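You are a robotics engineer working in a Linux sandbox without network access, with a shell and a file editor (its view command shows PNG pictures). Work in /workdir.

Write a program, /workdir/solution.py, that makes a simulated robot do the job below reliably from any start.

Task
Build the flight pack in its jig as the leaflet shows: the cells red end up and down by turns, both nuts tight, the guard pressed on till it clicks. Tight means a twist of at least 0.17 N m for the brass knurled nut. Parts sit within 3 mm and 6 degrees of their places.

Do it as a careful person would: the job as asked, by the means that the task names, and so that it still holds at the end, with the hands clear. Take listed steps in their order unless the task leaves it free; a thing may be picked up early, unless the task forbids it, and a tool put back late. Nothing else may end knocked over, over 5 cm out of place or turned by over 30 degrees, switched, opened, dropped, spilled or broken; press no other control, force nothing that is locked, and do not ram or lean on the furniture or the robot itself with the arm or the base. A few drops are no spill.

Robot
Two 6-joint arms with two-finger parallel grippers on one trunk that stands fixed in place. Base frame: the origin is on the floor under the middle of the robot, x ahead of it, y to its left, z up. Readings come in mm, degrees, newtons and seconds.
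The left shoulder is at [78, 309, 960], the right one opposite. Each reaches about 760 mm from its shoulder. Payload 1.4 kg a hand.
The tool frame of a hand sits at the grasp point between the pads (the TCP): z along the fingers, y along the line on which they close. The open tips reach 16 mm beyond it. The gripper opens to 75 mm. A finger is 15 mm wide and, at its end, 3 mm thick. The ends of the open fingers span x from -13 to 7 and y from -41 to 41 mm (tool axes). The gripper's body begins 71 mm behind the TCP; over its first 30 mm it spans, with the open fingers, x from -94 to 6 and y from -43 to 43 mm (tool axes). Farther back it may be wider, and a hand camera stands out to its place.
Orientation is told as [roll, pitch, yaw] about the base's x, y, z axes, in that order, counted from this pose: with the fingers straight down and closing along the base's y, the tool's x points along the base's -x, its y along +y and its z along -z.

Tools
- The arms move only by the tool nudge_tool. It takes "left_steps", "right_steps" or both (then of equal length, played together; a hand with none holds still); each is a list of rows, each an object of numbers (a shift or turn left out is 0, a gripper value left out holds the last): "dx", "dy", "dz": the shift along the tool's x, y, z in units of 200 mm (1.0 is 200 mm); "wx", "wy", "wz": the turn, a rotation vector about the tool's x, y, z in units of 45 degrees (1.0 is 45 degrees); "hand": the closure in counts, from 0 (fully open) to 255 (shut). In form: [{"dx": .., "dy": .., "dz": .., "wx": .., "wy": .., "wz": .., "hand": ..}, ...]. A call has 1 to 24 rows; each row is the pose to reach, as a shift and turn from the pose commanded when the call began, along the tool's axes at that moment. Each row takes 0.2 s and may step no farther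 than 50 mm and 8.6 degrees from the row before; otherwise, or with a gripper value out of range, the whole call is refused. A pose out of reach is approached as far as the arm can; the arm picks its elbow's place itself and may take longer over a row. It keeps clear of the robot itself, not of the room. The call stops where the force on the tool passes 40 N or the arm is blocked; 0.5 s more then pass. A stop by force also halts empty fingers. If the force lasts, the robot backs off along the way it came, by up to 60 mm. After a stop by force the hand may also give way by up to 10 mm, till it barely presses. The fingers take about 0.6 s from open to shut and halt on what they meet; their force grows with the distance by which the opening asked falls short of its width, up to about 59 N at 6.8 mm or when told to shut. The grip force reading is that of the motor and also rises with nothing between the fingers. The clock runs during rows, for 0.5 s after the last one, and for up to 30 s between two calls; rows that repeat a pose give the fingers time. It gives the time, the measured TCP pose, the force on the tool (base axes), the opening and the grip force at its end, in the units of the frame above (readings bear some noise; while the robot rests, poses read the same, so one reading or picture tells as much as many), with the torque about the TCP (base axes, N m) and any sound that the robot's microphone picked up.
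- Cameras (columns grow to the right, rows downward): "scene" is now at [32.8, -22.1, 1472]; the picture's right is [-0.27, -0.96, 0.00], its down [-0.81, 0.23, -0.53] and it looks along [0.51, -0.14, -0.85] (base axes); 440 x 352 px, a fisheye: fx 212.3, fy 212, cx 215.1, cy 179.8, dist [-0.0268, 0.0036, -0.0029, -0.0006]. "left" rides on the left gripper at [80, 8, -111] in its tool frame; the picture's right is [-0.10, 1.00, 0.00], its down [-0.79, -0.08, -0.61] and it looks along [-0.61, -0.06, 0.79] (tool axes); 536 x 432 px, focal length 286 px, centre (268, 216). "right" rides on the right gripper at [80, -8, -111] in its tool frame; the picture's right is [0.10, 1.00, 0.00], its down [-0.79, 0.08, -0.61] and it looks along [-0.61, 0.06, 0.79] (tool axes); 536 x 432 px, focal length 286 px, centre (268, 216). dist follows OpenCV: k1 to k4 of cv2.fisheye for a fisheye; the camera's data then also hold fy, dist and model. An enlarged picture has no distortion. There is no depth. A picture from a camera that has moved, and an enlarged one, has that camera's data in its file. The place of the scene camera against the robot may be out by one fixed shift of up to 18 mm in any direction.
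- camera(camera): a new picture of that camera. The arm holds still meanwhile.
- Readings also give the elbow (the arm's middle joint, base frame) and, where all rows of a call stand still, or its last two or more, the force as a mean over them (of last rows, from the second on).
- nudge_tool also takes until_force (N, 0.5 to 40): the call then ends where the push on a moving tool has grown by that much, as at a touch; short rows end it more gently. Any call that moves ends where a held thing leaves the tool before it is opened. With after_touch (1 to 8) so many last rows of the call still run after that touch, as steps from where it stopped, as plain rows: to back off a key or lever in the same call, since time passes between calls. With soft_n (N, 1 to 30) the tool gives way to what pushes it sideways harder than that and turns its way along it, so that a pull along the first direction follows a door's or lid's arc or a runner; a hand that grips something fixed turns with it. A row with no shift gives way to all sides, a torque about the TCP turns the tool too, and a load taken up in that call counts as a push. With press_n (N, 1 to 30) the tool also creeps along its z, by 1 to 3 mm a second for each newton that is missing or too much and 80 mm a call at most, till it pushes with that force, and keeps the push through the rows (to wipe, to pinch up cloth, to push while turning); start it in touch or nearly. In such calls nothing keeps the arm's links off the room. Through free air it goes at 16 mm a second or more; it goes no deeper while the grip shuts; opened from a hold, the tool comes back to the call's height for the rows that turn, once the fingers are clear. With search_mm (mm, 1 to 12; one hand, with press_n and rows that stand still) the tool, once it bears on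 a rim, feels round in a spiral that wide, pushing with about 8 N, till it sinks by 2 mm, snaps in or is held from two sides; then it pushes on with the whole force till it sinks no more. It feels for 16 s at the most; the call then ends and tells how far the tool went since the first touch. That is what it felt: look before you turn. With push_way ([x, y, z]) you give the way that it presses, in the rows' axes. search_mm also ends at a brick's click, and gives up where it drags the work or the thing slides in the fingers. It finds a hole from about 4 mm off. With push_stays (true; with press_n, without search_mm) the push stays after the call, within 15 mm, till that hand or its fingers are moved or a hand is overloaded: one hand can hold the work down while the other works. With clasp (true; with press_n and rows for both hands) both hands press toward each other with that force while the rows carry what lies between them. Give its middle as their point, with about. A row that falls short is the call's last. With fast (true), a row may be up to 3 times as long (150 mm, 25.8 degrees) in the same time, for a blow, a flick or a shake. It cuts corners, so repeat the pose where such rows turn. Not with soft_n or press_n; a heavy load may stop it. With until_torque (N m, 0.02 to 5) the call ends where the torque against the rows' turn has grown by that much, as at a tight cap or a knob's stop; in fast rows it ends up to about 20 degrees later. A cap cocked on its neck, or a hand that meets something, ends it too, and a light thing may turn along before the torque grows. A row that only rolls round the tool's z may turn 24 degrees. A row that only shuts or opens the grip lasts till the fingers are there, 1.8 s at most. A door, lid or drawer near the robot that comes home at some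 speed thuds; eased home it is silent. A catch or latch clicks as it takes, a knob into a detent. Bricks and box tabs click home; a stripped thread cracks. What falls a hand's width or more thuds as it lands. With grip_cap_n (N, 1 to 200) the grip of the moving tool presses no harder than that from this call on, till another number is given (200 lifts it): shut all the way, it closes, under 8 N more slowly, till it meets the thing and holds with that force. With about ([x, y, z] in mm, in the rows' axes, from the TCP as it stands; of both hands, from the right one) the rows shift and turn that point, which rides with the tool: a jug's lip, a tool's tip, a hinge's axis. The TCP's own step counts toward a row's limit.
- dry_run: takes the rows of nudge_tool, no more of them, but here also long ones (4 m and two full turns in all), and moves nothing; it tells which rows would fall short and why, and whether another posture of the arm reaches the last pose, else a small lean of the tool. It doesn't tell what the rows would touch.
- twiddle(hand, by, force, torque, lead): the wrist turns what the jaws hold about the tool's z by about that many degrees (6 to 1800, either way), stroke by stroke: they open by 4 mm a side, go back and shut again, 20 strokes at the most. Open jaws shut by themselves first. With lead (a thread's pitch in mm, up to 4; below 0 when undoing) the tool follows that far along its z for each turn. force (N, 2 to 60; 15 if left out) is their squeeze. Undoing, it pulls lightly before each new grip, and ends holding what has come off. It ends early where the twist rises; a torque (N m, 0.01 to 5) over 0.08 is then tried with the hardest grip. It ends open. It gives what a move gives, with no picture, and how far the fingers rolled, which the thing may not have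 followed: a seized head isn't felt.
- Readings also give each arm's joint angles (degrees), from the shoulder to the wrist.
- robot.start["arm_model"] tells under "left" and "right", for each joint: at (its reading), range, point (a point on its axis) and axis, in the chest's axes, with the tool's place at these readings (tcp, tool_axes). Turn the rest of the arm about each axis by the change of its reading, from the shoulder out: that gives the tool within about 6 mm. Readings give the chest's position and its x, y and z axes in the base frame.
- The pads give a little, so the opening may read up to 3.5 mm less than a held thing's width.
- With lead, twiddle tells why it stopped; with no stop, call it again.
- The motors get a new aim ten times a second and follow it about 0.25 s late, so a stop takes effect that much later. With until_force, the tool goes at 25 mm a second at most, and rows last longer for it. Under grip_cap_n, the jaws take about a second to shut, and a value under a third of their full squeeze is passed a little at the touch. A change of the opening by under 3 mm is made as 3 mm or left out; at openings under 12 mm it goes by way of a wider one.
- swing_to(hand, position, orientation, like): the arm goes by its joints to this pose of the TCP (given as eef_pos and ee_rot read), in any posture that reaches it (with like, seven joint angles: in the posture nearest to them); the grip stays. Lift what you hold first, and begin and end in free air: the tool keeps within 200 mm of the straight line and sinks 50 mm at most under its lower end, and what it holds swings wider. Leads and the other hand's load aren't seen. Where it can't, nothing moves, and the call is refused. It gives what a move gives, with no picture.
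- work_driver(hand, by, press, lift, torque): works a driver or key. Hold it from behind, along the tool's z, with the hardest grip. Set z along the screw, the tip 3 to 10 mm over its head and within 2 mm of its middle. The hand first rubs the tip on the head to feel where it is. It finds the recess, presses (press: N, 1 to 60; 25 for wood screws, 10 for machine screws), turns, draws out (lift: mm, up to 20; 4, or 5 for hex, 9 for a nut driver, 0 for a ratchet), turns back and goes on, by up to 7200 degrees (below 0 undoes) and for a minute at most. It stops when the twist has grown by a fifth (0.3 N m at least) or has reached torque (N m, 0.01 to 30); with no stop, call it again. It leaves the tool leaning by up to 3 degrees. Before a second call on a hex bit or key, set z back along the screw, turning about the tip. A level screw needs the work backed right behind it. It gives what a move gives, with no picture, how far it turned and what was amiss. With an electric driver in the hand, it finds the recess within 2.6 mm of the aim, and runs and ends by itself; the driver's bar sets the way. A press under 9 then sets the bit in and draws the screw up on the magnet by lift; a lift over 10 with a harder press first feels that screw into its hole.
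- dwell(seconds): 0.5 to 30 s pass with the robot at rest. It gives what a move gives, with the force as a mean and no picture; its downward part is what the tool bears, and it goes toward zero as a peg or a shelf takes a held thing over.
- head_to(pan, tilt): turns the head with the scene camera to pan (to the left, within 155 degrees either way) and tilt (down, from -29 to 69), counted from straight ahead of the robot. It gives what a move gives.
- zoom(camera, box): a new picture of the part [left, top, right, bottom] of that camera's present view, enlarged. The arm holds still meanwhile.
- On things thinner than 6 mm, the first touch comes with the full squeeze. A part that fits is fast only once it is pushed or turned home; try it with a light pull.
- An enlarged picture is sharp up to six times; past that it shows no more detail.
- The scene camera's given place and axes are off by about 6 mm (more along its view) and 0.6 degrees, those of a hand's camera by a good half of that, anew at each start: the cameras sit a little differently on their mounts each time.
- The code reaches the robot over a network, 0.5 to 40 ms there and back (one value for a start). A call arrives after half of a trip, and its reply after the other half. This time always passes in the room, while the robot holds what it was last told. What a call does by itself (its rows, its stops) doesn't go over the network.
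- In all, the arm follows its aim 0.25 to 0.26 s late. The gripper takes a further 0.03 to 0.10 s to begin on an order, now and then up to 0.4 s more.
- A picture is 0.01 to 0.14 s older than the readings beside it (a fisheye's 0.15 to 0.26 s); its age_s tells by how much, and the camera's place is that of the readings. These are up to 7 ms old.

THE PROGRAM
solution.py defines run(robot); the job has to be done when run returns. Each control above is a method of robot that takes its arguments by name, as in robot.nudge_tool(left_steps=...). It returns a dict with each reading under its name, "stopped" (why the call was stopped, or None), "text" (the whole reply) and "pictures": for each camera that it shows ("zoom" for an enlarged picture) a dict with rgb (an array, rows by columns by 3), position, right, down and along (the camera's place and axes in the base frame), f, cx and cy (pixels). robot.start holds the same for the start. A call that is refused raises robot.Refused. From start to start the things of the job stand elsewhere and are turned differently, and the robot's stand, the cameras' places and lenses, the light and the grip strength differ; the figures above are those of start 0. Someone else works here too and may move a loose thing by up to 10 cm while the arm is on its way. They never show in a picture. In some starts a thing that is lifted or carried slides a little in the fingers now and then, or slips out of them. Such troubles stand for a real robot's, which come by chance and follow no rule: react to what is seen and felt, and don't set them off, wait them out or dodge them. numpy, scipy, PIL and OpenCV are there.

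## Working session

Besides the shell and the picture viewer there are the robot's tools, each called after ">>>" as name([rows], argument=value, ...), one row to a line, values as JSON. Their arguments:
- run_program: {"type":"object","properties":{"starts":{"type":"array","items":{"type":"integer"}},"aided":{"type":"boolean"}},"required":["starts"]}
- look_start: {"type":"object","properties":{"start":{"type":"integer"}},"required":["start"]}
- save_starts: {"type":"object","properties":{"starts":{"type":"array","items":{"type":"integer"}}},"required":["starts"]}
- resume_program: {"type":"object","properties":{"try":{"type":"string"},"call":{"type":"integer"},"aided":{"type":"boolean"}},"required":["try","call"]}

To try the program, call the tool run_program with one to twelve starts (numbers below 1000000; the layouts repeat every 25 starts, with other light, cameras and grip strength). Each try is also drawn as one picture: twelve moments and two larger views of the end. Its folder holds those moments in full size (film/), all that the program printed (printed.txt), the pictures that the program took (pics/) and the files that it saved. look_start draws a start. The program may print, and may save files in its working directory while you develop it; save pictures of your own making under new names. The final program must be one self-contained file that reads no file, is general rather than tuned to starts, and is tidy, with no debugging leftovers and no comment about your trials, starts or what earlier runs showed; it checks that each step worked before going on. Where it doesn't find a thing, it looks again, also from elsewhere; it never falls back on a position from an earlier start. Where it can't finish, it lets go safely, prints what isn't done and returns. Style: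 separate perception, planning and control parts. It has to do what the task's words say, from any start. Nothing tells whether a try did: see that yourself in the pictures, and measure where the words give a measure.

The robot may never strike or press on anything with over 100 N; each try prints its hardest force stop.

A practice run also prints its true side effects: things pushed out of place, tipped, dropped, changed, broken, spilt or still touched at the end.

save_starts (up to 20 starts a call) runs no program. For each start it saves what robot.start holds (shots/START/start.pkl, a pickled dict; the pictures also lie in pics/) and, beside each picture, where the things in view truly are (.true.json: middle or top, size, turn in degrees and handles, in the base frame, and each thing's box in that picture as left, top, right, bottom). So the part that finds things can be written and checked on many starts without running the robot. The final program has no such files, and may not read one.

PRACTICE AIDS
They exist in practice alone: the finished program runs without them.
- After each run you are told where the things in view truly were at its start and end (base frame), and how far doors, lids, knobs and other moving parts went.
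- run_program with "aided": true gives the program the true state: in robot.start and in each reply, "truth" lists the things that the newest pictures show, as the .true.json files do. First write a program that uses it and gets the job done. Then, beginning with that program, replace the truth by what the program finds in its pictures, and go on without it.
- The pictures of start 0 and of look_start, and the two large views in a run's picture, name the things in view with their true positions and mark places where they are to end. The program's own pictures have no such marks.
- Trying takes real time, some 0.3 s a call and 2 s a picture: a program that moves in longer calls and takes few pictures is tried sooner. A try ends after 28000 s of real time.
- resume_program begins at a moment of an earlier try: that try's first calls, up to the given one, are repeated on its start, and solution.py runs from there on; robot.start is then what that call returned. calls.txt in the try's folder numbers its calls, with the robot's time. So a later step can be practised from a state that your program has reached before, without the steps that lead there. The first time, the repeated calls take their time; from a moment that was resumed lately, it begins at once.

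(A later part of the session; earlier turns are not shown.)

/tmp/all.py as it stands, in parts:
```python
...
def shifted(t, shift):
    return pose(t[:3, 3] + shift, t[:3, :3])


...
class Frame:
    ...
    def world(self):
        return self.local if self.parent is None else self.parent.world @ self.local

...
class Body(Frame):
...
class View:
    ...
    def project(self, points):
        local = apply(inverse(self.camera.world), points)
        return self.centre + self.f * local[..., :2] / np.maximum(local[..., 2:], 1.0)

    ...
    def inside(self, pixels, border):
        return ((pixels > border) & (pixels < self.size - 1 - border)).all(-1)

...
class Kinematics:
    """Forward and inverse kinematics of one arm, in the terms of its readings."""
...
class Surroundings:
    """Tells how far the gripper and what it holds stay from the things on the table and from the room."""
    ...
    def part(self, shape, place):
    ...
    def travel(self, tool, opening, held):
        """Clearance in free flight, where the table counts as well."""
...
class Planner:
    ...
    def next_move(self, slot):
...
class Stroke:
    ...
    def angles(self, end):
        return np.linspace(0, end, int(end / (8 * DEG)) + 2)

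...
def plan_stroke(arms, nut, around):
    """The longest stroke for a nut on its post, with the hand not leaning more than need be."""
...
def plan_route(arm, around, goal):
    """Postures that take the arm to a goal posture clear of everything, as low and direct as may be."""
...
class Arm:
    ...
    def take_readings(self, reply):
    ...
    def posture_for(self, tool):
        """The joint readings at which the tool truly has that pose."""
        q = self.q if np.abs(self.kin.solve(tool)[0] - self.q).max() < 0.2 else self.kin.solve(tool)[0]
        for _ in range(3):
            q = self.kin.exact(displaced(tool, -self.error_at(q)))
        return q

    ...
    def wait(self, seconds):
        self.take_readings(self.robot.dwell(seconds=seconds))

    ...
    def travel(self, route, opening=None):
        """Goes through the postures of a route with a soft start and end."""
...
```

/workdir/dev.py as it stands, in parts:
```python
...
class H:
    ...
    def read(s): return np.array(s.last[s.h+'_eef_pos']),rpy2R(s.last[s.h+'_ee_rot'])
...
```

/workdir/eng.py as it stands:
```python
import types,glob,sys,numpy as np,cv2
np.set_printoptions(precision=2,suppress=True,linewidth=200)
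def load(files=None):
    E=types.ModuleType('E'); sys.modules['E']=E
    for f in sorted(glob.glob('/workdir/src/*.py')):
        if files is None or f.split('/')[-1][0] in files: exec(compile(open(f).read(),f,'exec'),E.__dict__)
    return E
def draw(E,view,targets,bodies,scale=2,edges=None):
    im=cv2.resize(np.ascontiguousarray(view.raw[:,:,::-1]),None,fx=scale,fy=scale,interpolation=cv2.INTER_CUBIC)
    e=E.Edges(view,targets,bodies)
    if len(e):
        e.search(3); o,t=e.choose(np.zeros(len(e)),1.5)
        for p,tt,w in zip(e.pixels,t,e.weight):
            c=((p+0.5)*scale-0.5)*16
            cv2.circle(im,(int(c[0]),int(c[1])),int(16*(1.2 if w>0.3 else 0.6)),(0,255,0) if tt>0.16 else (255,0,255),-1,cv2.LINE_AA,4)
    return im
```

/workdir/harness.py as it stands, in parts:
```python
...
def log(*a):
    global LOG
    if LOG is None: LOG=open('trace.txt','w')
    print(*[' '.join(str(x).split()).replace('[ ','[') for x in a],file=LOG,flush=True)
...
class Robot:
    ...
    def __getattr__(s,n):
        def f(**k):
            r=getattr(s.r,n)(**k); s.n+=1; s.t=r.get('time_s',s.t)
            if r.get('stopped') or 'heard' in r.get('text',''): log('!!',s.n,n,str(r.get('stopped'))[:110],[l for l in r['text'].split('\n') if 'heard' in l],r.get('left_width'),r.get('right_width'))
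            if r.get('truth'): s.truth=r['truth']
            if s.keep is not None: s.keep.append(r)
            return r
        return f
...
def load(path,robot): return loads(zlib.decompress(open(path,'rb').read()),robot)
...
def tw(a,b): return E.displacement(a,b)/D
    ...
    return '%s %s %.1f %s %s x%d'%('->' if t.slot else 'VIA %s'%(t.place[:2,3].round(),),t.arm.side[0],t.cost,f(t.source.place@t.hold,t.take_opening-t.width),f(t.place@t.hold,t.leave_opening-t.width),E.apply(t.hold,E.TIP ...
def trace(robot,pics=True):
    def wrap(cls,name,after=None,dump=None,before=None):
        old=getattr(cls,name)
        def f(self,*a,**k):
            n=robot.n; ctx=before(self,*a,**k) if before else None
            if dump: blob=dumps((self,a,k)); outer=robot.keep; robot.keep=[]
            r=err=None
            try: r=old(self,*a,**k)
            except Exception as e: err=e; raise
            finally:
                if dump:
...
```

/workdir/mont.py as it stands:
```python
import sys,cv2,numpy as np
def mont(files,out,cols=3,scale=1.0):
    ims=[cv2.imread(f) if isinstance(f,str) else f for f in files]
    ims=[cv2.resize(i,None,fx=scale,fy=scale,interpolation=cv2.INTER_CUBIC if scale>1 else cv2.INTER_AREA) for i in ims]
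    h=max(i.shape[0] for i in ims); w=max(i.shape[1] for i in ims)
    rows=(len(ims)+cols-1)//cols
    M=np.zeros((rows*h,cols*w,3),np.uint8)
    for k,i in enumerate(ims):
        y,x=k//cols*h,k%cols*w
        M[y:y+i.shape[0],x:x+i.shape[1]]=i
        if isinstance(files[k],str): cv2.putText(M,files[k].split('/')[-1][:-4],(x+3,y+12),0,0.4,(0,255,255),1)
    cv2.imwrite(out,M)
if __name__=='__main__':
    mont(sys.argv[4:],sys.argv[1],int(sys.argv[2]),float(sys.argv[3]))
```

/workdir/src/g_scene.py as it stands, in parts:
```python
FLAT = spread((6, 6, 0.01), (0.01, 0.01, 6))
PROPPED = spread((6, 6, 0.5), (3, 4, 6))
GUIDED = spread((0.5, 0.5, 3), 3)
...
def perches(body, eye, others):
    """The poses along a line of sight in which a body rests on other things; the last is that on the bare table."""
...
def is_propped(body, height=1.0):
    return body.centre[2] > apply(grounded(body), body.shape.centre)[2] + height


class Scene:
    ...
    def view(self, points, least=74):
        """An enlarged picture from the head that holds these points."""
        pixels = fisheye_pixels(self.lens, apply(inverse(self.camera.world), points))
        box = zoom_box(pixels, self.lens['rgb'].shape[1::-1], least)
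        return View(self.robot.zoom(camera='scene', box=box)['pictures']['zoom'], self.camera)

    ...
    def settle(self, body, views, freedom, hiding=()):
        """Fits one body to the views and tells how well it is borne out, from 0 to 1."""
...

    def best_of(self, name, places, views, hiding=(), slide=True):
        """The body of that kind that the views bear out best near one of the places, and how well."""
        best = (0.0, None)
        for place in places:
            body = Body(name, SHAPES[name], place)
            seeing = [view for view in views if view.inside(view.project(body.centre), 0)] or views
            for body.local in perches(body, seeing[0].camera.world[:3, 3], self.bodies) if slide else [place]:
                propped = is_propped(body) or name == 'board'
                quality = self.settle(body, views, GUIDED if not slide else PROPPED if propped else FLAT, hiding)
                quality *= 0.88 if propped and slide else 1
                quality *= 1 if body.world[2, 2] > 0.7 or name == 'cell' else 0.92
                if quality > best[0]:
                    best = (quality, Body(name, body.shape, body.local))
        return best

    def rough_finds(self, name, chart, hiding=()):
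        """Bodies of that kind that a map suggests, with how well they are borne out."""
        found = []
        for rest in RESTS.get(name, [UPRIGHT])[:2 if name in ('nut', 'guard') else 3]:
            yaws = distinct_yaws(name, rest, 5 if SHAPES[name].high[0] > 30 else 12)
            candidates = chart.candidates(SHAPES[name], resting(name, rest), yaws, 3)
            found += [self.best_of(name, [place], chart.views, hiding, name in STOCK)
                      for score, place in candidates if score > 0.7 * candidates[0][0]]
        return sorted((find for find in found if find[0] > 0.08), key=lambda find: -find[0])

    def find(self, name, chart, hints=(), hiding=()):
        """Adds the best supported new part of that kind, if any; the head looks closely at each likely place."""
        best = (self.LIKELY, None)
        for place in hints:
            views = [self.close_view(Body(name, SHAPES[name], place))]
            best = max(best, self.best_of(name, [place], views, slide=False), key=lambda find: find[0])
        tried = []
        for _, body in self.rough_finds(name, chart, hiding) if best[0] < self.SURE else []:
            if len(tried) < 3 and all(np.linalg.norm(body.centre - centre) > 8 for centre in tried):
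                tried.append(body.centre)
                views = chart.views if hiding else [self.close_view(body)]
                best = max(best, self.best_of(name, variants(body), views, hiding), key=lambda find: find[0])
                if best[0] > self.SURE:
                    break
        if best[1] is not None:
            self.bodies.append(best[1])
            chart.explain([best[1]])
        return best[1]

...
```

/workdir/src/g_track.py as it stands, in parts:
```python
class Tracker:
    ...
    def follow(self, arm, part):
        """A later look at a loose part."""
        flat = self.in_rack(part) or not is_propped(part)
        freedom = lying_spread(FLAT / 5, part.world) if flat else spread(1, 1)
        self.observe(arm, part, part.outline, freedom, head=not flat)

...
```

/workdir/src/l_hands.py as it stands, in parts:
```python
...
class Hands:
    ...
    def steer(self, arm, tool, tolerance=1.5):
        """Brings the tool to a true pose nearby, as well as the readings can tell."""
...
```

View /tmp/m.png

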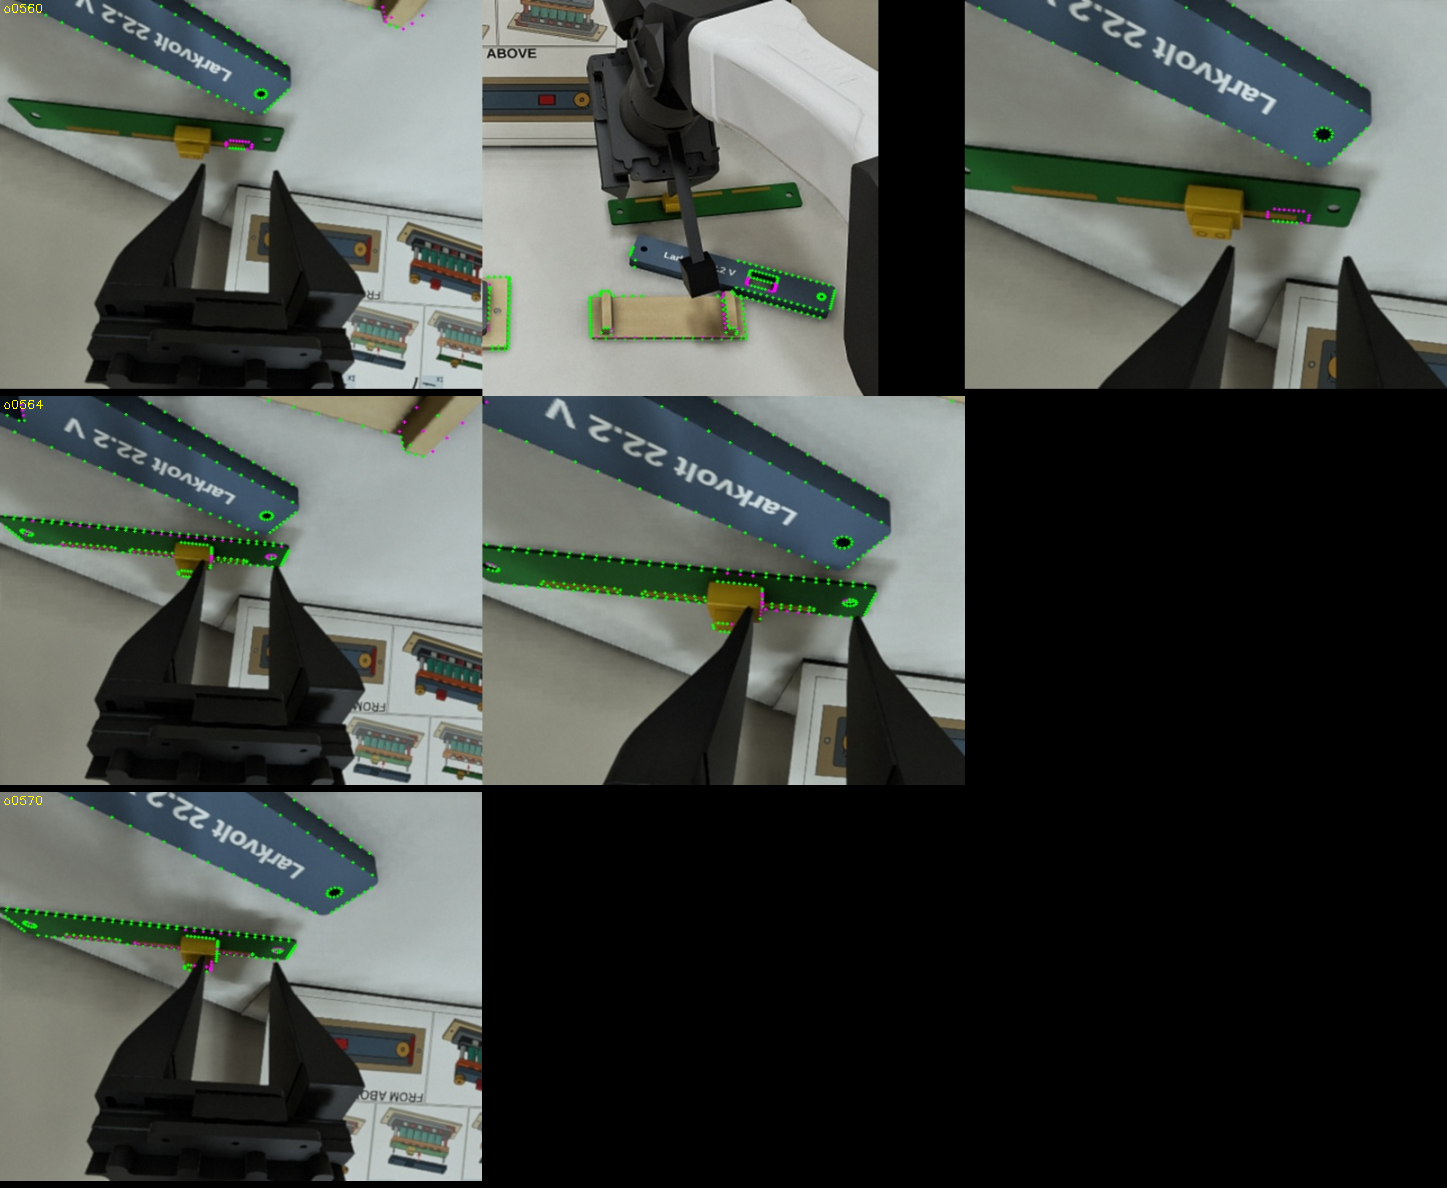

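```bash
cd /workdir; python3 - <<'E'
import re
p='src/g_scene.py'; s=open(p).read()
old=s[s.index("    def best_of("):s.index("    def rough_finds(")]
new='''    def best_of(self, name, places, views, hiding=(), guided=False):
        """The body of that kind that the views bear out best near one of the places, and how well."""
        best, free = (0.0, None), name in STOCK and not guided
        for place in places:
            body = Body(name, SHAPES[name], place)
            seeing = [view for view in views if view.inside(view.project(body.centre), 0)] or views
            for body.local in perches(body, seeing[0].camera.world[:3, 3], self.bodies) if free else [place]:
                propped = free and (is_propped(body) or name == 'board')
                quality = self.settle(body, views, GUIDED if guided else PROPPED if propped else FLAT, hiding)
                quality *= 0.88 if propped else 1
                quality *= 1 if body.world[2, 2] > 0.7 or name == 'cell' else 0.92
                if quality > best[0]:
                    best = (quality, Body(name, body.shape, body.local))
        return best

'''
s=s.replace(old,new).replace("chart.views, hiding, name in STOCK)","chart.views, hiding)").replace("views, slide=False)","views, guided=True)")
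open(p,'w').write(s)
p='harness.py'; s=open(p).read()
s=s.replace("""            if r.get('truth'): s.truth=r['truth']""","""            if r.get('truth'): s.truth=r['truth']
            if n not in('camera','zoom'):
                with open('moves.pkl','ab') as f: pickle.dump((s.n,n,k,{a:b for a,b in r.items() if a not in('pictures','truth')},s.__dict__.pop('note',None)),f)""")
s+='''
def moves(path):
    out=[]
    with open(path,'rb') as f:
        try:
            while 1: out.append(pickle.load(f))
        except EOFError: return out
def note_commands(robot):
    old=E.Arm.nudge
    def nudge(self,rows,**k):
        robot.note=(self.side,self.command,self.lags.copy()); return old(self,rows,**k)
    E.Arm.nudge=nudge
'''
s=s.replace("def trace(robot,pics=True):\n","def trace(robot,pics=True):\n    note_commands(robot)\n")
open(p,'w').write(s)
E
cat > solution.py <<'E'
from harness import *
def run(robot):
    robot=Robot(robot); trace(robot,False)
    near=lambda s,f: load(f'/workdir/runs/037_start{s}/{f}.pkl',robot)
    J=near(4,'ck_0595')
    s=4 if np.abs(J.hands.arms[0].kin.zero-E.Kinematics(robot.start,'left').zero).max()<1e-3 else 3
    if s==3: J=near(3,'ck_1442')
    H=J.hands
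    for arm in H.arms:
        arm.take_readings(robot.start); arm.command=arm.read
    for arm in H.arms:
        arm.travel([arm.park_posture]); arm.parked=True
    if s==4:
        plan=J.planner.next_move(E.PLATE_SLOTS[1]); arm=plan.arm
        tool=E.shifted(plan.part.world@plan.hold,E.UP*30)
        route=E.plan_route(arm,E.Surroundings(J.scene),arm.posture_for(tool)); log(np.array(route)/E.DEG)
        try: arm.travel(route)
        except E.Trouble as t: log(t,arm.q/E.DEG)
        return
    nut=J.filled[E.NUT_SLOTS[0]]
    st=E.plan_stroke(H.arms,nut,E.Surroundings(J.scene,[nut])); arm=st.arm
    H.fly(arm,st.tool(0,22),36)
    for k in range(4):
        H.steer(arm,st.tool(0),2.2); log('steer',robot.n,tw(st.tool(0),arm.tool.world))
        arm.follow([arm.posture_for(st.tool(a,-1.5)) for a in st.angles(st.span)[1:]],rest=False,until_torque=0.5)
        turned=st.turned()
        way_back = [(turned, 5), *((angle, 10) for angle in st.angles(turned)[::-1]), (0, 6), (0, 3), (0, 0.5)]
        qs=[arm.posture_for(st.tool(*spot)) for spot in way_back]
        arm.follow([arm.q] * 3 + qs, st.OPENING)
        log('back',robot.n,tw(st.tool(0),arm.tool.world),(arm.q-qs[-1])/E.DEG,arm.lags/E.DEG)
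        arm.wait(1); log('wait',robot.n,tw(st.tool(0),arm.tool.world),(arm.q-qs[-1])/E.DEG)
    log(np.array(qs)/E.DEG)
E
```

```text
(no output)
```

>>> run_program(starts=[3,4])

```text
start 3: the program crashed; ended at 0 s after 0 calls; force stops 0; side effects: none; picture: runs/038_start3/film.png
truly, at the start (base frame, mm): cell shell middle [425.0, -314.0, 786.0], turned -88.0 degrees; lithium cell middle [513.0, 200.0, 776.0], turned -90.0 degrees; lithium cell middle [513.0, 252.0, 776.0], turned -90.0 degrees; lithium cell middle [569.0, 148.0, 776.0], turned -90.0 degrees; lithium cell middle [569.0, 252.0, 776.0], turned -90.0 degrees; lithium cell middle [513.0, 148.0, 776.0], turned -90.0 degrees; lithium cell middle [569.0, 200.0, 776.0], turned -90.0 degrees; orange spacer frame middle [491.0, -242.0, 745.0], turned -92.0 degrees; green contact board middle [429.0, -66.0, 750.0], turned 109.0 degrees; blue pack cover middle [679.0, -331.0, 745.0], turned -90.0 degrees; brass knurled nut middle [464.0, 68.0, 746.0], turned -56.0 degrees; brass knurled nut middle [452.0, 262.0, 746.0], turned 100.0 degrees; red connector guard middle [505.0, 340.0, 747.0], turned 55.0 degrees
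truly, at the end (base frame, mm): cell shell middle [425.0, -314.0, 786.0], turned -88.0 degrees; lithium cell middle [513.0, 200.0, 776.0], turned -90.0 degrees; lithium cell middle [513.0, 252.0, 776.0], turned -90.0 degrees; lithium cell middle [569.0, 148.0, 776.0], turned -90.0 degrees; lithium cell middle [569.0, 252.0, 776.0], turned -90.0 degrees; lithium cell middle [513.0, 148.0, 776.0], turned -90.0 degrees; lithium cell middle [569.0, 200.0, 776.0], turned -90.0 degrees; orange spacer frame middle [491.0, -242.0, 745.0], turned -92.0 degrees; green contact board middle [429.0, -66.0, 750.0], turned 109.0 degrees; blue pack cover middle [679.0, -331.0, 745.0], turned -90.0 degrees; brass knurled nut middle [464.0, 68.0, 746.0], turned -56.0 degrees; brass knurled nut middle [452.0, 262.0, 746.0], turned 100.0 degrees; red connector guard middle [505.0, 340.0, 747.0], turned 55.0 degrees
Traceback (most recent call last):
  File "solution.py", line 1, in <module>
    from harness import *
ModuleNotFoundError: No module named 'harness'

start 4: the program crashed; ended at 0 s after 0 calls; force stops 0; side effects: none; picture: runs/038_start4/film.png
truly, at the start (base frame, mm): cell shell middle [407.0, 2.0, 786.0], turned -111.0 degrees; lithium cell middle [478.0, 376.0, 776.0], turned -90.0 degrees; lithium cell middle [478.0, 428.0, 776.0], turned -90.0 degrees; lithium cell middle [534.0, 324.0, 776.0], turned -90.0 degrees; lithium cell middle [534.0, 428.0, 776.0], turned -90.0 degrees; lithium cell middle [478.0, 324.0, 776.0], turned -90.0 degrees; lithium cell middle [534.0, 376.0, 776.0], turned -90.0 degrees; orange spacer frame middle [456.0, -99.0, 745.0], turned -90.0 degrees; green contact board middle [629.0, -110.0, 750.0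], turned 97.0 degrees; blue pack cover middle [561.0, -153.0, 745.0], turned -109.0 degrees; brass knurled nut middle [451.0, 258.0, 746.0], turned -135.0 degrees; brass knurled nut middle [389.0, 353.0, 746.0], turned -113.0 degrees; red connector guard middle [409.0, 451.0, 747.0], turned -115.0 degrees
truly, at the end (base frame, mm): cell shell middle [407.0, 2.0, 786.0], turned -111.0 degrees; lithium cell middle [478.0, 376.0, 776.0], turned -90.0 degrees; lithium cell middle [478.0, 428.0, 776.0], turned -90.0 degrees; lithium cell middle [534.0, 324.0, 776.0], turned -90.0 degrees; lithium cell middle [534.0, 428.0, 776.0], turned -90.0 degrees; lithium cell middle [478.0, 324.0, 776.0], turned -90.0 degrees; lithium cell middle [534.0, 376.0, 776.0], turned -90.0 degrees; orange spacer frame middle [456.0, -99.0, 745.0], turned -90.0 degrees; green contact board middle [629.0, -110.0, 750.0], turned 97.0 degrees; blue pack cover middle [561.0, -153.0, 745.0], turned -109.0 degrees; brass knurled nut middle [451.0, 258.0, 746.0], turned -135.0 degrees; brass knurled nut middle [389.0, 353.0, 746.0], turned -113.0 degrees; red connector guard middle [409.0, 451.0, 747.0], turned -115.0 degrees
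Traceback (most recent call last):
  File "solution.py", line 1, in <module>
    from harness import *
ModuleNotFoundError: No module named 'harness'
```

```bash
cd /workdir; sed -i "1i import sys; sys.path.insert(0,'/workdir')" solution.py; head -3 solution.py
```

```text
import sys; sys.path.insert(0,'/workdir')
from harness import *
def run(robot):
```

>>> run_program(starts=[3,4], aided=true)

```text
start 3: the program ran to its end; ended at 90 s after 27 calls; force stops 0; side effects: none; picture: runs/039_start3/film.png
truly, at the start (base frame, mm): cell shell middle [425.0, -314.0, 786.0], turned -88.0 degrees; lithium cell middle [513.0, 200.0, 776.0], turned -90.0 degrees; lithium cell middle [513.0, 252.0, 776.0], turned -90.0 degrees; lithium cell middle [569.0, 148.0, 776.0], turned -90.0 degrees; lithium cell middle [569.0, 252.0, 776.0], turned -90.0 degrees; lithium cell middle [513.0, 148.0, 776.0], turned -90.0 degrees; lithium cell middle [569.0, 200.0, 776.0], turned -90.0 degrees; orange spacer frame middle [491.0, -242.0, 745.0], turned -92.0 degrees; green contact board middle [429.0, -66.0, 750.0], turned 109.0 degrees; blue pack cover middle [679.0, -331.0, 745.0], turned -90.0 degrees; brass knurled nut middle [464.0, 68.0, 746.0], turned -56.0 degrees; brass knurled nut middle [452.0, 262.0, 746.0], turned 100.0 degrees; red connector guard middle [505.0, 340.0, 747.0], turned 55.0 degrees
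truly, at the end (base frame, mm): cell shell middle [425.0, -314.0, 786.0], turned -88.0 degrees; lithium cell middle [513.0, 200.0, 776.0], turned -90.0 degrees; lithium cell middle [513.0, 252.0, 776.0], turned -90.0 degrees; lithium cell middle [569.0, 148.0, 776.0], turned -90.0 degrees; lithium cell middle [569.0, 252.0, 776.0], turned -90.0 degrees; lithium cell middle [513.0, 148.0, 776.0], turned -90.0 degrees; lithium cell middle [569.0, 200.0, 776.0], turned -90.0 degrees; orange spacer frame middle [491.0, -242.0, 745.0], turned -92.0 degrees; green contact board middle [429.0, -66.0, 750.0], turned 109.0 degrees; blue pack cover middle [679.0, -331.0, 745.0], turned -90.0 degrees; brass knurled nut middle [452.0, 262.0, 746.0], turned 100.0 degrees; red connector guard middle [505.0, 340.0, 747.0], turned 55.0 degrees; flight pack leaflet middle [780.0, -15.0, 885.0], turned -88.0 degrees

start 4: the program ran to its end; ended at 22 s after 6 calls; force stops 0; side effects: none; picture: runs/039_start4/film.png
truly, at the start (base frame, mm): cell shell middle [407.0, 2.0, 786.0], turned -111.0 degrees; lithium cell middle [478.0, 376.0, 776.0], turned -90.0 degrees; lithium cell middle [478.0, 428.0, 776.0], turned -90.0 degrees; lithium cell middle [534.0, 324.0, 776.0], turned -90.0 degrees; lithium cell middle [534.0, 428.0, 776.0], turned -90.0 degrees; lithium cell middle [478.0, 324.0, 776.0], turned -90.0 degrees; lithium cell middle [534.0, 376.0, 776.0], turned -90.0 degrees; orange spacer frame middle [456.0, -99.0, 745.0], turned -90.0 degrees; green contact board middle [629.0, -110.0, 750.0], turned 97.0 degrees; blue pack cover middle [561.0, -153.0, 745.0], turned -109.0 degrees; brass knurled nut middle [451.0, 258.0, 746.0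], turned -135.0 degrees; brass knurled nut middle [389.0, 353.0, 746.0], turned -113.0 degrees; red connector guard middle [409.0, 451.0, 747.0], turned -115.0 degrees
truly, at the end (base frame, mm): cell shell middle [407.0, 2.0, 786.0], turned -111.0 degrees; lithium cell middle [478.0, 376.0, 776.0], turned -90.0 degrees; lithium cell middle [478.0, 428.0, 776.0], turned -90.0 degrees; lithium cell middle [534.0, 324.0, 776.0], turned -90.0 degrees; lithium cell middle [534.0, 428.0, 776.0], turned -90.0 degrees; lithium cell middle [478.0, 324.0, 776.0], turned -90.0 degrees; lithium cell middle [534.0, 376.0, 776.0], turned -90.0 degrees; orange spacer frame middle [456.0, -99.0, 745.0], turned -90.0 degrees; green contact board middle [629.0, -110.0, 750.0], turned 97.0 degrees; blue pack cover middle [561.0, -153.0, 745.0], turned -109.0 degrees; brass knurled nut middle [451.0, 258.0, 746.0], turned -135.0 degrees; brass knurled nut middle [389.0, 353.0, 746.0], turned -113.0 degrees; red connector guard middle [409.0, 451.0, 747.0], turned -115.0 degrees
```

```bash
cd /workdir; cat runs/039_start4/trace.txt | cut -c1-300; cat runs/039_start3/trace.txt | cut -c1-330; cat > /tmp/a.py <<'E'
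import sys; sys.path.insert(0,'/workdir')
from harness import *
for s in (4,3):
  for n,name,k,r,note in moves(f'runs/039_start{s}/moves.pkl'):
    extra=[l for l in r['text'].split('\n') if not l.startswith(('left','right','time','chest','head'))]
    rows=k.get('left_steps') or k.get('right_steps') or []
    if extra or s==4: print(s,n,name,len(rows),r['time_s'],r['stopped'],extra,r['right_joint angles'],[x for x in r if not x.startswith(('left','right','chest','head'))])
E
python3 /tmp/a.py | cut -c1-700
```

```text
next_move [2-2 t9] board[667, -162, 750] y78 t0 VIA [413.0 38.0] r 11.2 (l44 y-11 rm13 op7) (l44 y5 rm36 op18) x25 real 17
[[-51.2 -37.5 135.1 82.3 90.7 -6.0] [18.9 24.1 90.0 21.3 110.8 25.0] [18.9 63.1 60.0 12.3 110.8 25.0]]
the right arm did not get where it was sent [-51.6 -33.7 131.5 81.8 90.7 -6.5]
steer 7 [0.5 -0.6 0.9 -0.2 0.1 0.1]
back 10 [-0.4 2.9 -5.5 0.3 0.3 0.3] [-0.2 0.3 0.7 -0.5 0.1 0.1] [[-0.4 -1.9 -0.8 -0.3 -0.7 -0.5] [0.3 1.9 0.2 0.5 0.8 0.4]]
wait 11 [-0.5 3.0 -5.3 0.3 0.3 0.3] [-0.2 0.3 0.7 -0.4 0.1 0.1]
steer 14 [0.0 0.6 0.5 -0.2 0.2 -0.0]
back 17 [-0.9 0.2 -1.6 0.2 0.1 -0.0] [0.1 0.1 0.3 -0.1 0.1 0.0] [[-0.4 -1.9 -0.8 -0.2 -0.7 -0.5] [0.4 1.9 0.2 0.5 0.7 0.4]]
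wait 18 [-0.8 0.2 -1.4 0.2 0.1 0.0] [0.1 0.1 0.3 -0.1 0.1 0.1]
steer 18 [-0.8 0.2 -1.4 0.2 0.1 0.0]
back 21 [-1.0 1.2 -3.6 0.2 0.3 0.0] [-0.0 0.1 0.6 -0.3 -0.0 -0.0] [[-0.4 -1.9 -0.8 -0.2 -0.7 -0.5] [0.4 1.8 0.2 0.5 0.7 0.4]]
wait 22 [-0.9 1.3 -3.5 0.2 0.3 0.0] [-0.1 0.1 0.6 -0.3 -0.0 -0.1]
steer 23 [-0.6 -0.4 0.2 -0.0 0.2 -0.1]
back 26 [-0.8 0.4 -3.7 0.3 0.5 0.1] [0.0 0.7 -0.5 0.4 -0.0 0.1] [[-0.4 -1.9 -0.8 -0.3 -0.7 -0.5] [0.4 1.4 0.3 0.4 0.7 0.3]]
wait 27 [-0.7 0.4 -3.5 0.3 0.4 0.1] [0.0 0.7 -0.5 0.4 0.0 0.1]
[[19.7 60.8 44.9 55.2 51.5 -64.8] [19.7 60.8 43.8 56.4 51.5 -64.8] [20.1 55.2 54.8 45.6 54.2 -55.2] [20.8 51.1 62.9 36.9 57.7 -46.2] [21.6 48.0 69.2 29.7 61.9 -37.7] [22.6 45.6 73.9 24.1 66.7 -29.7] [23.7 43.9 77.4 19.9 72.0 -22.1] [24.9 42.7 79.8 17.0 77.6 -14.8] [26.2 42.0 81.2 15.3 83.4 -7.7] [27.5 41.7 81.6 14.9 89.2 -0.8] [
4 1 nudge_tool 21 4.8 None [] [-15.2, 7.6, 0.0, 103.3, 70.0, 90.5, -14.5] ['stopped', 'text', 'time_s']
4 2 nudge_tool 20 9.3 None [] [-51.2, -0.5, 0.0, 105.1, 75.3, 90.7, -6.0] ['stopped', 'text', 'time_s']
4 3 nudge_tool 24 19.3 None [] [-51.8, -35.5, 0.0, 132.6, 81.8, 90.8, -6.8] ['stopped', 'text', 'time_s']
4 4 nudge_tool 24 20.0 None [] [-51.8, -35.5, 0.0, 132.6, 81.8, 90.8, -6.8] ['stopped', 'text', 'time_s']
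4 5 nudge_tool 3 21.3 None [] [-51.7, -33.7, 0.0, 131.6, 81.8, 90.7, -6.5] ['stopped', 'text', 'time_s']
4 6 swing_to 0 22.0 None [] [-51.6, -33.7, 0.0, 131.5, 81.8, 90.7, -6.5] ['stopped', 'text', 'time_s']
```

```bash
cd /workdir; cat > /tmp/a.py <<'E'
import sys; sys.path.insert(0,'/workdir')
from harness import *
M=moves(f'runs/039_start4/moves.pkl')
for n,name,k,r,note in M[2:5]:
    print(n,[l for l in r['text'].split('\n') if not l.startswith(('left','chest','head'))], [x for x in r])
    print(np.array([[row[c] for c in ('dx','dy','dz','wx','wy','wz')] for row in k['right_steps']])[::3]*np.repeat([200,45],3))
E
python3 /tmp/a.py | cut -c1-900; python3 mont.py /tmp/m.png 2 0.6 $(ls runs/039_start4/film/* | tail -2)
```

```text
3 ['time_s: 19.3', 'right_eef_pos: [102.2, -365.7, 963.3]', 'right_ee_rot: [-1.0, -1.0, -45.0]', 'right_contact_force: [-0.2, -1.0, 1.9]', 'right_ft_torque: [0.01, 0.0, 0.02]', 'right_width: 75.0', 'right_grasp_force: 0.1', 'right_joint angles: [-51.8, -35.5, 0.0, 132.6, 81.8, 90.8, -6.8]', 'right_elbow: [-22.9, -194.9, 1175.1]', "right hand out of reach, approached as far as the arm can: row 12 (row 12: the arm would meet the robot's body; short by 11.0 mm and 2.0 degrees)", "right joints allow a turn about the tool's z of: [0.0, 0.0]"] ['stopped', 'text', 'time_s', 'left_eef_pos', 'left_ee_rot', 'left_contact_force', 'left_ft_torque', 'left_width', 'left_grasp_force', 'left_joint angles', 'left_elbow', 'right_eef_pos', 'right_ee_rot', 'right_contact_force', 'right_ft_torque', 'right_width', 'right_grasp_force', 'right_joint angles', 'right_elbow', 'right hand out of reach, approached a
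[[ 10.4  -1.4  -4.4   0.8  -0.6   0.1]
 [ 46.9   2.5  -6.4   0.8  -0.6   0.1]
 [ 94.2   7.6  -1.4   0.8  -0.6   0.1]
 [138.5  12.4  12.2   0.8  -0.6   0.1]
 [131.5  15.3  20.3   2.6  -1.8  -1.8]
 [ 63.2  38.2  13.4   4.9  -9.2  -7.3]
 [  0.0  86.6   9.3   5.2 -17.1 -12.5]
 [-49.3 158.6   8.6   3.3 -25.0 -17.1]]
4 ['time_s: 20.0', 'right_eef_pos: [102.2, -365.7, 963.3]', 'right_ee_rot: [-1.0, -1.0, -45.0]', 'right_contact_force: [-0.4, -1.1, 0.9]', 'right_ft_torque: [0.02, -0.02, 0.01]', 'right_width: 75.0', 'right_grasp_force: 0.2', 'right_joint angles: [-51.8, -35.5, 0.0, 132.6, 81.8, 90.8, -6.8]', 'right_elbow: [-22.9, -194.9, 1175.1]', "right hand out of reach, approached as far as the arm can: row 1 (row 1: the arm would meet the robot's body; short by 33.0 mm and 3.0 degrees)", "right joints allow a turn about the tool's z of: [0.0, 0.0]"] ['stopped', 'text', 'time_s', 'left_eef_pos', 'left_ee_rot', 'left_contact_force', 'left_ft_torque', 'left_width', 'left_grasp_force', 'left_joint angles', 'left_elbow', 'right_eef_pos', 'right_ee_rot', 'right_contact_force', 'right_ft_torque', 'right_width', 'right_grasp_force', 'right_joint angles', 'right_elbow', 'right hand out of reach, approached a
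[[-15.1  28.1   6.6  -1.3  -2.7  -0.9]
 [-46.0 124.9  19.7  -6.6 -10.6  -3.0]
 [-51.1 234.2  20.7 -13.6 -17.5  -4.1]
 [-56.2 281.2  53.7 -15.0 -18.7  -4.2]
 [-58.4 310.3  99.9 -15.0 -18.7  -4.2]
 [-53.0 335.1 149.6 -15.0 -18.7  -4.2]
 [-44.0 350.4 188.4 -15.0 -18.7  -4.2]
 [-46.3 352.4 188.6 -15.3 -19.1  -4.0]]
5 ['time_s: 21.3', 'right_eef_pos: [105.3, -368.8, 965.0]', 'right_ee_rot: [-0.8, -0.2, -45.2]', 'right_contact_force: [-1.0, 0.9, -1.6]', 'right_ft_torque: [0.04, 0.0, -0.02]', 'right_width: 75.0', 'right_grasp_force: 0.1', 'right_joint angles: [-51.7, -33.7, 0.0, 131.6, 81.8, 90.7, -6.5]', 'right_elbow: [-17.8, -201.0, 1179.9]', "right joints allow a turn about the tool's z of: [40.0, -10.0]"] ['stopped', 'text', 'time_s', 'left_eef_pos', 'left_ee_rot', 'left_contact_force', 'left_ft_torque', 'left_width', 'left_grasp_force', 'left_joint angles', 'left_elbow', 'right_eef_pos', 'right_ee_rot', 'right_contact_force', 'right_ft_torque', 'right_width', 'right_grasp_force', 'right_joint angles', 'right_elbow', "right joints allow a turn about the tool's z of", 'chest position', 'chest axes', 'head pan, tilt']
[[0.0 0.0 0.0 0.0 0.0 0.0]]
```

View /tmp/m.png

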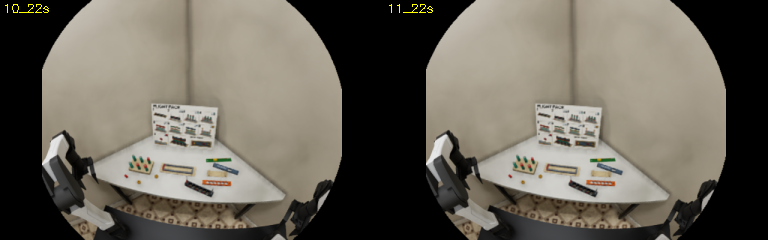

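```bash
cd /workdir; grep -c '!!' runs/037_start*/trace.txt; grep '!!' runs/037_start[024]/trace.txt | cut -c1-200; sed -n 176,297p runs/037_start3/trace.txt | grep -v '^observe' | cut -c1-170; sed -n 254,266p runs/037_start3/trace.txt | cut -c1-170
```

```text
runs/037_start0/trace.txt:0
runs/037_start2/trace.txt:0
runs/037_start3/trace.txt:25
runs/037_start4/trace.txt:0
grasp [456-470 t611] cell w 17.2 miss [0.2 -0.9 0.4 -0.3 0.0 0.1]
lower [479-482 t630] True [-0.4 -0.5 37.4 0.2 0.1 0.0] F [0.6 -0.1 0.8]
bring [473-483 t632]  [-0.3 -2.4 19.0 -0.5 -0.0 -0.0] F [-1.2 -0.5 -1.6]
align [483-510 t648] [-0.1 0.6 0.0 -0.0 0.1 -0.0] h 3.3
swing [510-511 t650]  [-0.5 -1.2 16.2 -0.4 0.5 -1.4] F [-1.7 1.3 -0.1]
engage [483-514 t650]  [-0.5 -0.6 17.1 -0.3 0.5 -1.4] F [-1.7 1.3 -0.1]
lower [514-515 t652] False [1.1 0.5 16.1 0.0 -0.4 0.0] F [4.4 0.2 0.4]
rock [515-516 t655]
lower [516-517 t656] False [1.1 0.7 14.4 0.3 -0.6 -0.2] F [-4.8 1.8 0.8]
rock [517-518 t660]
lower [518-519 t661] False [2.5 0.3 14.1 -0.2 -1.3 -0.1] F [2.2 1.5 6.6]
rock [519-520 t664]
lower [520-521 t665] False [2.6 0.0 14.2 -0.2 -1.5 -0.3] F [-1.2 1.0 5.8]
rock [521-522 t668]
lower [522-523 t669] False [2.4 -0.1 14.2 0.0 -1.5 -0.4] F [-4.0 1.4 2.9]
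rock [523-524 t672]
slide_home [514-524 t672] False [2.6 -0.1 14.3 -0.2 -1.3 -0.1] F [-0.5 0.7 4.3]
back_off [530-534 t690]
back_off [534-534 t690]
take_stock [537-546 t690] 16 ['board[424, -67, 750] y107 t0', 'spacer[484, -244, 745] y87 t0', 'cover[670, -335, 745] y-90 t0', 'cell[557, -7, 784] y-90 t179', 'nut[461, 
look_round [546-546 t690]
== fill cell 4 ck 546
== fill cell 5 ck 546
next_move [546-546 t690] cell[559, 196, 790] y89 t179 -> l 7.3 (l44 y-60 rm31 op18) (l44 y-80 rm10 op18) x0 real 1379
locate [548-551 t709] cell[564, 198, 790] y89 t179 T[569, 200, 776] y-90 t180
grasp [546-559 t718] cell w 16.8 miss [0.2 -0.6 1.0 0.4 -0.2 0.2]
bring [562-566] RAISED Trouble('the cell sits badly in the fingers')
swing [581-582 t753]  [-1.5 3.0 -0.0 0.5 0.5 0.2] F [-0.4 2.1 2.2]
locate [585-588 t758] cell[480, -18, 773] y117 t180 T[485, -16, 772] y-62 t180
put_down [571-588 t758]
back_off [566-590 t769]
back_off [590-590 t769]
take_stock [593-603 t769] 16 ['board[424, -67, 750] y107 t0', 'spacer[484, -244, 745] y87 t0', 'cover[670, -335, 745] y-90 t0', 'cell[481, -18, 773] y0 t179', 'nut[461, 6
look_round [603-603 t769]
== fill cell 5 ck 603
next_move [603-603 t769] cell[481, -18, 773] y0 t179 -> r 3.1 (l-29 y139 rm18 op18) (l-30 y-90 rm10 op18) x0 real 1551
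locate [605-608 t795] cell[480, -18, 773] y0 t180 T[485, -16, 772] y-62 t180
grasp [603-615 t803] cell w 17.2 miss [1.1 -0.5 -0.1 -0.0 0.2 0.3]
lower [627-630 t833] True [-0.5 0.9 36.5 0.3 -0.0 -0.0] F [-0.4 -0.5 1.5]
bring [618-631 t835]  [0.4 -0.0 27.2 0.3 -0.1 -0.1] F [-3.8 -0.6 -0.6]
align [631-666 t857] [-0.1 0.8 0.0 0.0 -0.0 0.0] h 7.3
swing [666-667 t860]  [0.4 -0.9 12.4 -0.4 -0.2 2.3] F [-3.8 -1.3 -0.2]
engage [631-670 t860]  [0.2 -0.6 12.6 -0.2 -0.2 2.3] F [-3.8 -1.3 -0.2]
lower [670-671 t862] False [-1.3 1.0 13.5 0.5 0.4 0.2] F [3.1 -0.8 3.0]
rock [671-672 t866]
lower [672-673 t867] False [-0.7 0.7 11.2 0.1 0.3 0.1] F [-4.1 -0.6 4.1]
rock [673-674 t870]
lower [674-675 t872] False [-1.1 0.4 10.9 -0.0 0.7 0.1] F [-2.7 -1.1 5.0]
rock [675-676 t875]
lower [676-677 t876] False [-1.9 0.3 11.1 0.3 0.9 0.6] F [-3.0 -1.4 6.2]
rock [677-678 t879]
lower [678-679 t880] False [-2.3 0.3 11.0 -0.1 1.1 0.0] F [-3.0 -1.2 5.8]
rock [679-680 t884]
slide_home [670-680 t884] False [-2.3 0.2 11.1 0.0 1.2 0.2] F [-3.8 -0.9 5.2]
== fill cell 5 ck 686
next_move [686-686 t889] cell[557, -48, 796] y129 t178 -> r 3.5 (l-30 y-90 rm11 op18) (l-30 y-90 rm10 op18) x0 real 1783
locate [687-690 t896] cell[556, -49, 788] y129 t179 T[562, -46, 782] y68 t180
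grasp [686-708 t915] cell w 17.2 miss [1.0 1.0 -0.1 -0.1 -0.0 -0.3]
lower [708-708 t915] True [0.1 -0.3 1.5 -0.2 -0.3 0.2] F [3.2 0.2 0.9]
rock [712-713 t920]
lower [713-713 t920] True [-0.7 -0.5 1.5 -0.2 0.5 0.3] F [-0.6 -0.7 0.9]
slide_home [708-717 t922] True [-0.1 -0.2 0.5 -0.6 0.2 0.1] F [-0.7 -2.2 3.1]
== fill cell 5 ck 723
next_move [723-723 t928] cell[556, -48, 786] y129 t178 -> r 3.4 (l-30 y-90 rm10 op18) (l-30 y-90 rm10 op18) x0 real 1855
locate [724-727 t934] cell[556, -48, 785] y129 t178 T[562, -45, 782] y67 t180
grasp [723-742 t949] cell w 17.2 miss [-0.9 -0.7 -0.4 0.2 -0.2 0.1]
lower [742-742 t949] True [-0.0 -1.5 1.3 -1.1 -0.6 -0.0] F [-0.8 0.4 -0.1]
rock [746-747 t954]
lower [747-747 t954] True [-0.1 0.1 2.0 0.4 0.2 1.2] F [1.7 0.9 -1.2]
slide_home [742-751 t955] True [-0.3 0.1 1.0 0.2 -0.0 0.2] F [2.8 0.1 3.9]
== fill cell 6 ck 757
engage [631-670 t860]  [0.2 -0.6 12.6 -0.2 -0.2 2.3] F [-3.8 -1.3 -0.2]
lower [670-671 t862] False [-1.3 1.0 13.5 0.5 0.4 0.2] F [3.1 -0.8 3.0]
rock [671-672 t866]
lower [672-673 t867] False [-0.7 0.7 11.2 0.1 0.3 0.1] F [-4.1 -0.6 4.1]
rock [673-674 t870]
lower [674-675 t872] False [-1.1 0.4 10.9 -0.0 0.7 0.1] F [-2.7 -1.1 5.0]
rock [675-676 t875]
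lower [676-677 t876] False [-1.9 0.3 11.1 0.3 0.9 0.6] F [-3.0 -1.4 6.2]
rock [677-678 t879]
lower [678-679 t880] False [-2.3 0.3 11.0 -0.1 1.1 0.0] F [-3.0 -1.2 5.8]
rock [679-680 t884]
slide_home [670-680 t884] False [-2.3 0.2 11.1 0.0 1.2 0.2] F [-3.8 -0.9 5.2]
observe [683-686 t889] cell sup 0.45/113 tool [0.5 -1.1 -0.4 0.1 0.1 -0.2] part [0.3 -0.6 0.3 0.8 -0.5 -0.0] worst 0.59/75 cell
```

```bash
cd /workdir; for s in 0 2 4; do echo S$s; grep -E '^(align|swing|rock|engage|slide_home|lower)' runs/037_start$s/trace.txt | cut -c1-110 | awk '{k=$1; if(k=="align"){printf "\n%s %s %s",$2,$3,$0 ~ /x/ ? "":""; sub(/^align \[[^]]*\]/,""); printf "%s",$0} else if(k=="rock"){printf " ROCK"} else if(k=="lower"){printf " L%s",substr($4,1,1)} else {sub(/ \[[0-9]+-[0-9]+ t[0-9]+\]/,""); sub(/ F .*/,""); printf " | %s",$0}}'; echo; done
```

```text
S0

[46-65 t101]  [0.3 -0.4 0.0 -0.3 -0.2 0.0] h 6.8 | swing  [-0.6 -0.8 6.7 -0.7 -0.5 0.0] | engage  [0.5 -0.3 6.4 -0.9 -0.6 -0.0] LT | slide_home True [-0.0 -0.1 0.4 -0.6 0.2 -0.1] LT
[108-139 t174]  [-0.2 -0.2 0.0 0.3 -0.8 0.0] h 6.5 | swing  [0.7 -2.1 11.6 0.0 -2.2 0.1] | engage  [0.3 -0.6 12.4 -0.1 -2.1 -0.3] LT | slide_home True [-0.1 0.1 1.0 0.3 0.4 -0.2] LT
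[194-217 t260]  [0.1 -0.0 0.0 0.1 -0.5 -0.0] h 6.7 | swing  [0.9 -1.3 14.0 -0.3 -1.3 -0.5] | engage  [0.3 -0.5 14.8 -0.4 -1.3 -0.4] LT | slide_home True [-0.3 0.2 0.4 0.3 -0.1 -0.2] LT
[272-287 t341]  [-0.2 -0.0 0.0 -0.4 0.0 -0.0] h 5.1 | swing  [0.6 -1.3 15.3 -1.5 -0.1 -0.4] | engage  [0.4 -0.8 15.9 -1.5 -0.2 -0.3] LT | slide_home True [-0.0 -0.3 0.8 0.3 -0.0 -0.4] | swing  [-1.9 -0.5 -0.0 -0.3 0.2 0.2] | swing  [-1.7 -1.5 0.4 -0.1 0.8 -0.0] | swing  [-2.6 -1.0 0.1 -0.3 0.8 -0.1] | swing  [-1.3 -0.8 0.5 -0.3 0.8 -0.1] | swing  [-2.3 -1.5 -0.3 -0.5 0.7 0.1] | swing  [-2.7 1.0 -0.4 0.4 0.8 -0.1] | swing  [-1.3 -0.7 0.8 -0.3 0.4 -0.0] | swing  [-3.9 -1.4 -0.7 -0.4 1.1 0.0] | swing  [-3.7 1.8 -0.7 0.6 1.0 -0.1] | swing  [-3.0 0.8 -0.1 0.3 0.9 -0.2] | swing  [-3.8 0.0 -0.1 -0.1 1.1 0.1] | swing  [-2.6 2.5 -0.2 0.5 0.8 0.2] | swing  [-4.6 -0.3 -1.1 0.1 1.3 0.0] | swing  [-4.0 -0.3 -0.3 0.1 1.0 -0.1] | swing  [-2.5 0.5 0.5 0.1 0.9 -0.0]
S2

[46-86 t112]  [2.0 1.0 0.0 0.1 -0.2 -0.7] h 3.3 | swing  [1.2 -0.6 2.9 -0.1 -0.5 -0.2] | engage  [1.2 -0.1 3.6 -0.1 -0.5 -0.3] LT | slide_home True [0.1 0.0 -0.1 -0.0 0.1 0.1] | swing  [-2.1 1.4 1.1 0.3 0.5 0.1] | swing  [-1.0 1.2 2.6 0.4 0.5 0.1] LT
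[263-303 t399]  [-1.3 0.2 0.0 -0.8 -0.2 0.0] h 7.1 | swing  [-1.4 -1.1 18.0 -2.2 -0.5 2.7] ROCK | engage  [0.0 -0.3 13.2 -2.0 -0.8 2.2] LT | slide_home True [-0.2 -0.3 0.1 -0.3 -0.8 0.2] LT
[372-399 t501]  [-0.5 -0.5 0.0 -0.0 -0.2 0.0] h 8.6 | swing  [-0.0 -1.3 15.5 -0.4 -0.4 0.1] | engage  [-0.4 -0.7 16.0 -0.4 -0.6 0.2] LT | slide_home True [-0.4 0.2 0.8 0.1 -0.1 -0.2] LT
[444-459 t575]  [0.5 -0.3 0.0 -0.4 -0.0 -0.0] h 6.2 | swing  [0.7 -1.6 15.1 -1.2 -0.3 -0.5] | engage  [0.7 -1.0 16.1 -1.1 -0.1 -0.4] LT ROCK LT | slide_home True [0.3 -0.4 1.1 0.1 0.1 0.3] LT
[521-561 t684]  [-0.7 -2.5 0.0 -0.3 -0.2 -0.0] h 6.4 | swing  [-0.1 -1.7 14.5 -0.9 -0.7 -0.1] | engage  [-0.6 -1.0 14.8 -1.4 -0.3 -0.1] LF ROCK LF ROCK LF ROCK LF ROCK LF ROCK | slide_home False [3.5 -0.2 14.5 0.4 -1.3 -0.8] | swing  [-3.0 1.7 -0.1 0.4 0.7 0.0] | swing  [-1.3 2.0 0.3 0.3 0.4 0.2] | swing  [-2.3 2.5 -0.2 0.5 0.2 -0.2] | swing  [-2.2 -2.6 -0.6 -0.3 0.3 -0.1] | swing  [-1.5 -2.6 -0.9 -0.6 0.9 -0.2] | swing  [-2.3 0.2 0.1 0.3 0.6 -0.1] | swing  [-0.1 0.8 8.9 0.3 -0.7 -0.0] | swing  [-1.9 0.9 -1.0 0.4 0.2 -0.1] | swing  [-2.3 1.8 1.0 0.2 1.3 0.2] | swing  [0.9 0.8 7.2 0.1 -0.6 -0.0] | swing  [-1.6 1.8 1.1 0.1 0.6 0.4] | swing  [-1.3 0.9 4.3 -0.1 0.5 -0.0] | swing  [-2.3 1.5 0.8 0.2 0.6 0.0] | swing  [-1.2 -1.3 -0.4 -0.2 0.3 0.2] | swing  [-2.3 -1.6 3.6 -0.4 0.4 -0.2]
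S4

[45-60 t103]  [-0.1 -0.6 0.0 -0.2 0.3 -0.1] h 4.3 | swing  [-0.1 -1.2 6.0 -0.7 0.6 -0.0] ROCK | engage  [-1.2 0.0 4.8 -0.6 1.0 -0.4] LT | slide_home True [-0.2 -0.5 0.2 -0.0 -0.1 -0.1] LT
[107-130 t192]  [-0.4 0.6 0.0 -0.2 0.1 -0.0] h 6.3 | swing  [-0.6 -0.7 15.9 -0.8 0.3 -1.1] | engage  [-0.3 -0.5 16.5 -0.8 0.3 -1.1] LT | slide_home True [0.4 0.6 0.4 0.5 -0.1 0.4] LT
[175-198 t263]  [-0.6 0.4 0.0 0.0 -0.1 -0.0] h 4.8 | swing  [-0.9 -1.8 13.7 -0.6 -0.1 -0.3] | engage  [-0.6 -0.5 14.0 -0.4 -0.1 -0.6] LT | slide_home True [-0.5 -0.4 0.1 0.1 0.0 0.2] LT
[238-249 t317]  [-0.3 0.2 0.0 -0.5 -0.2 0.0] h 5.2 | swing  [-0.5 -0.8 12.7 -1.6 -0.4 1.3] | engage  [-0.2 -0.6 13.3 -1.7 -0.3 1.2] LT | slide_home True [-0.2 0.3 0.5 -0.1 -0.4 0.1] LT
[293-312 t385]  [-0.7 -0.0 0.0 -0.1 -0.1 -0.0] h 7.4 | swing  [-0.4 -1.4 15.6 -0.7 -0.2 -2.0] | engage  [-0.4 -1.0 16.2 -0.7 -0.2 -2.0] LF ROCK LT ROCK LT ROCK LT | slide_home True [0.5 0.5 1.3 0.3 -0.2 -0.2] LT
[366-377 t454]  [0.2 0.2 0.0 -0.1 0.2 -0.0] h 6.6 | swing  [-0.2 -1.6 13.0 -0.8 0.5 -0.1] | engage  [-0.2 -0.8 13.8 -0.7 0.4 0.0] LT ROCK LT ROCK LT | slide_home True [0.7 0.5 1.2 0.2 -0.3 -0.2] LT
[428-459 t533]  [0.3 -0.2 0.0 -0.5 0.2 0.0] h 6.5 | swing  [0.0 -1.4 14.0 -1.7 0.5 1.9] | engage  [-0.1 -0.7 14.6 -1.6 0.4 2.0] LT ROCK LT ROCK LT | slide_home True [0.8 0.4 0.6 -0.0 -0.4 -0.0]
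[506-517 t597]  [-0.2 0.5 0.0 -0.3 -0.1 -0.0] h 7.0 | swing  [0.3 -0.9 33.6 -1.2 -0.1 0.0] | engage  [-0.3 -0.6 34.4 -1.0 -0.0 0.0] LT | slide_home True [-0.4 0.5 0.3 -0.2 -0.3 -0.0]
```

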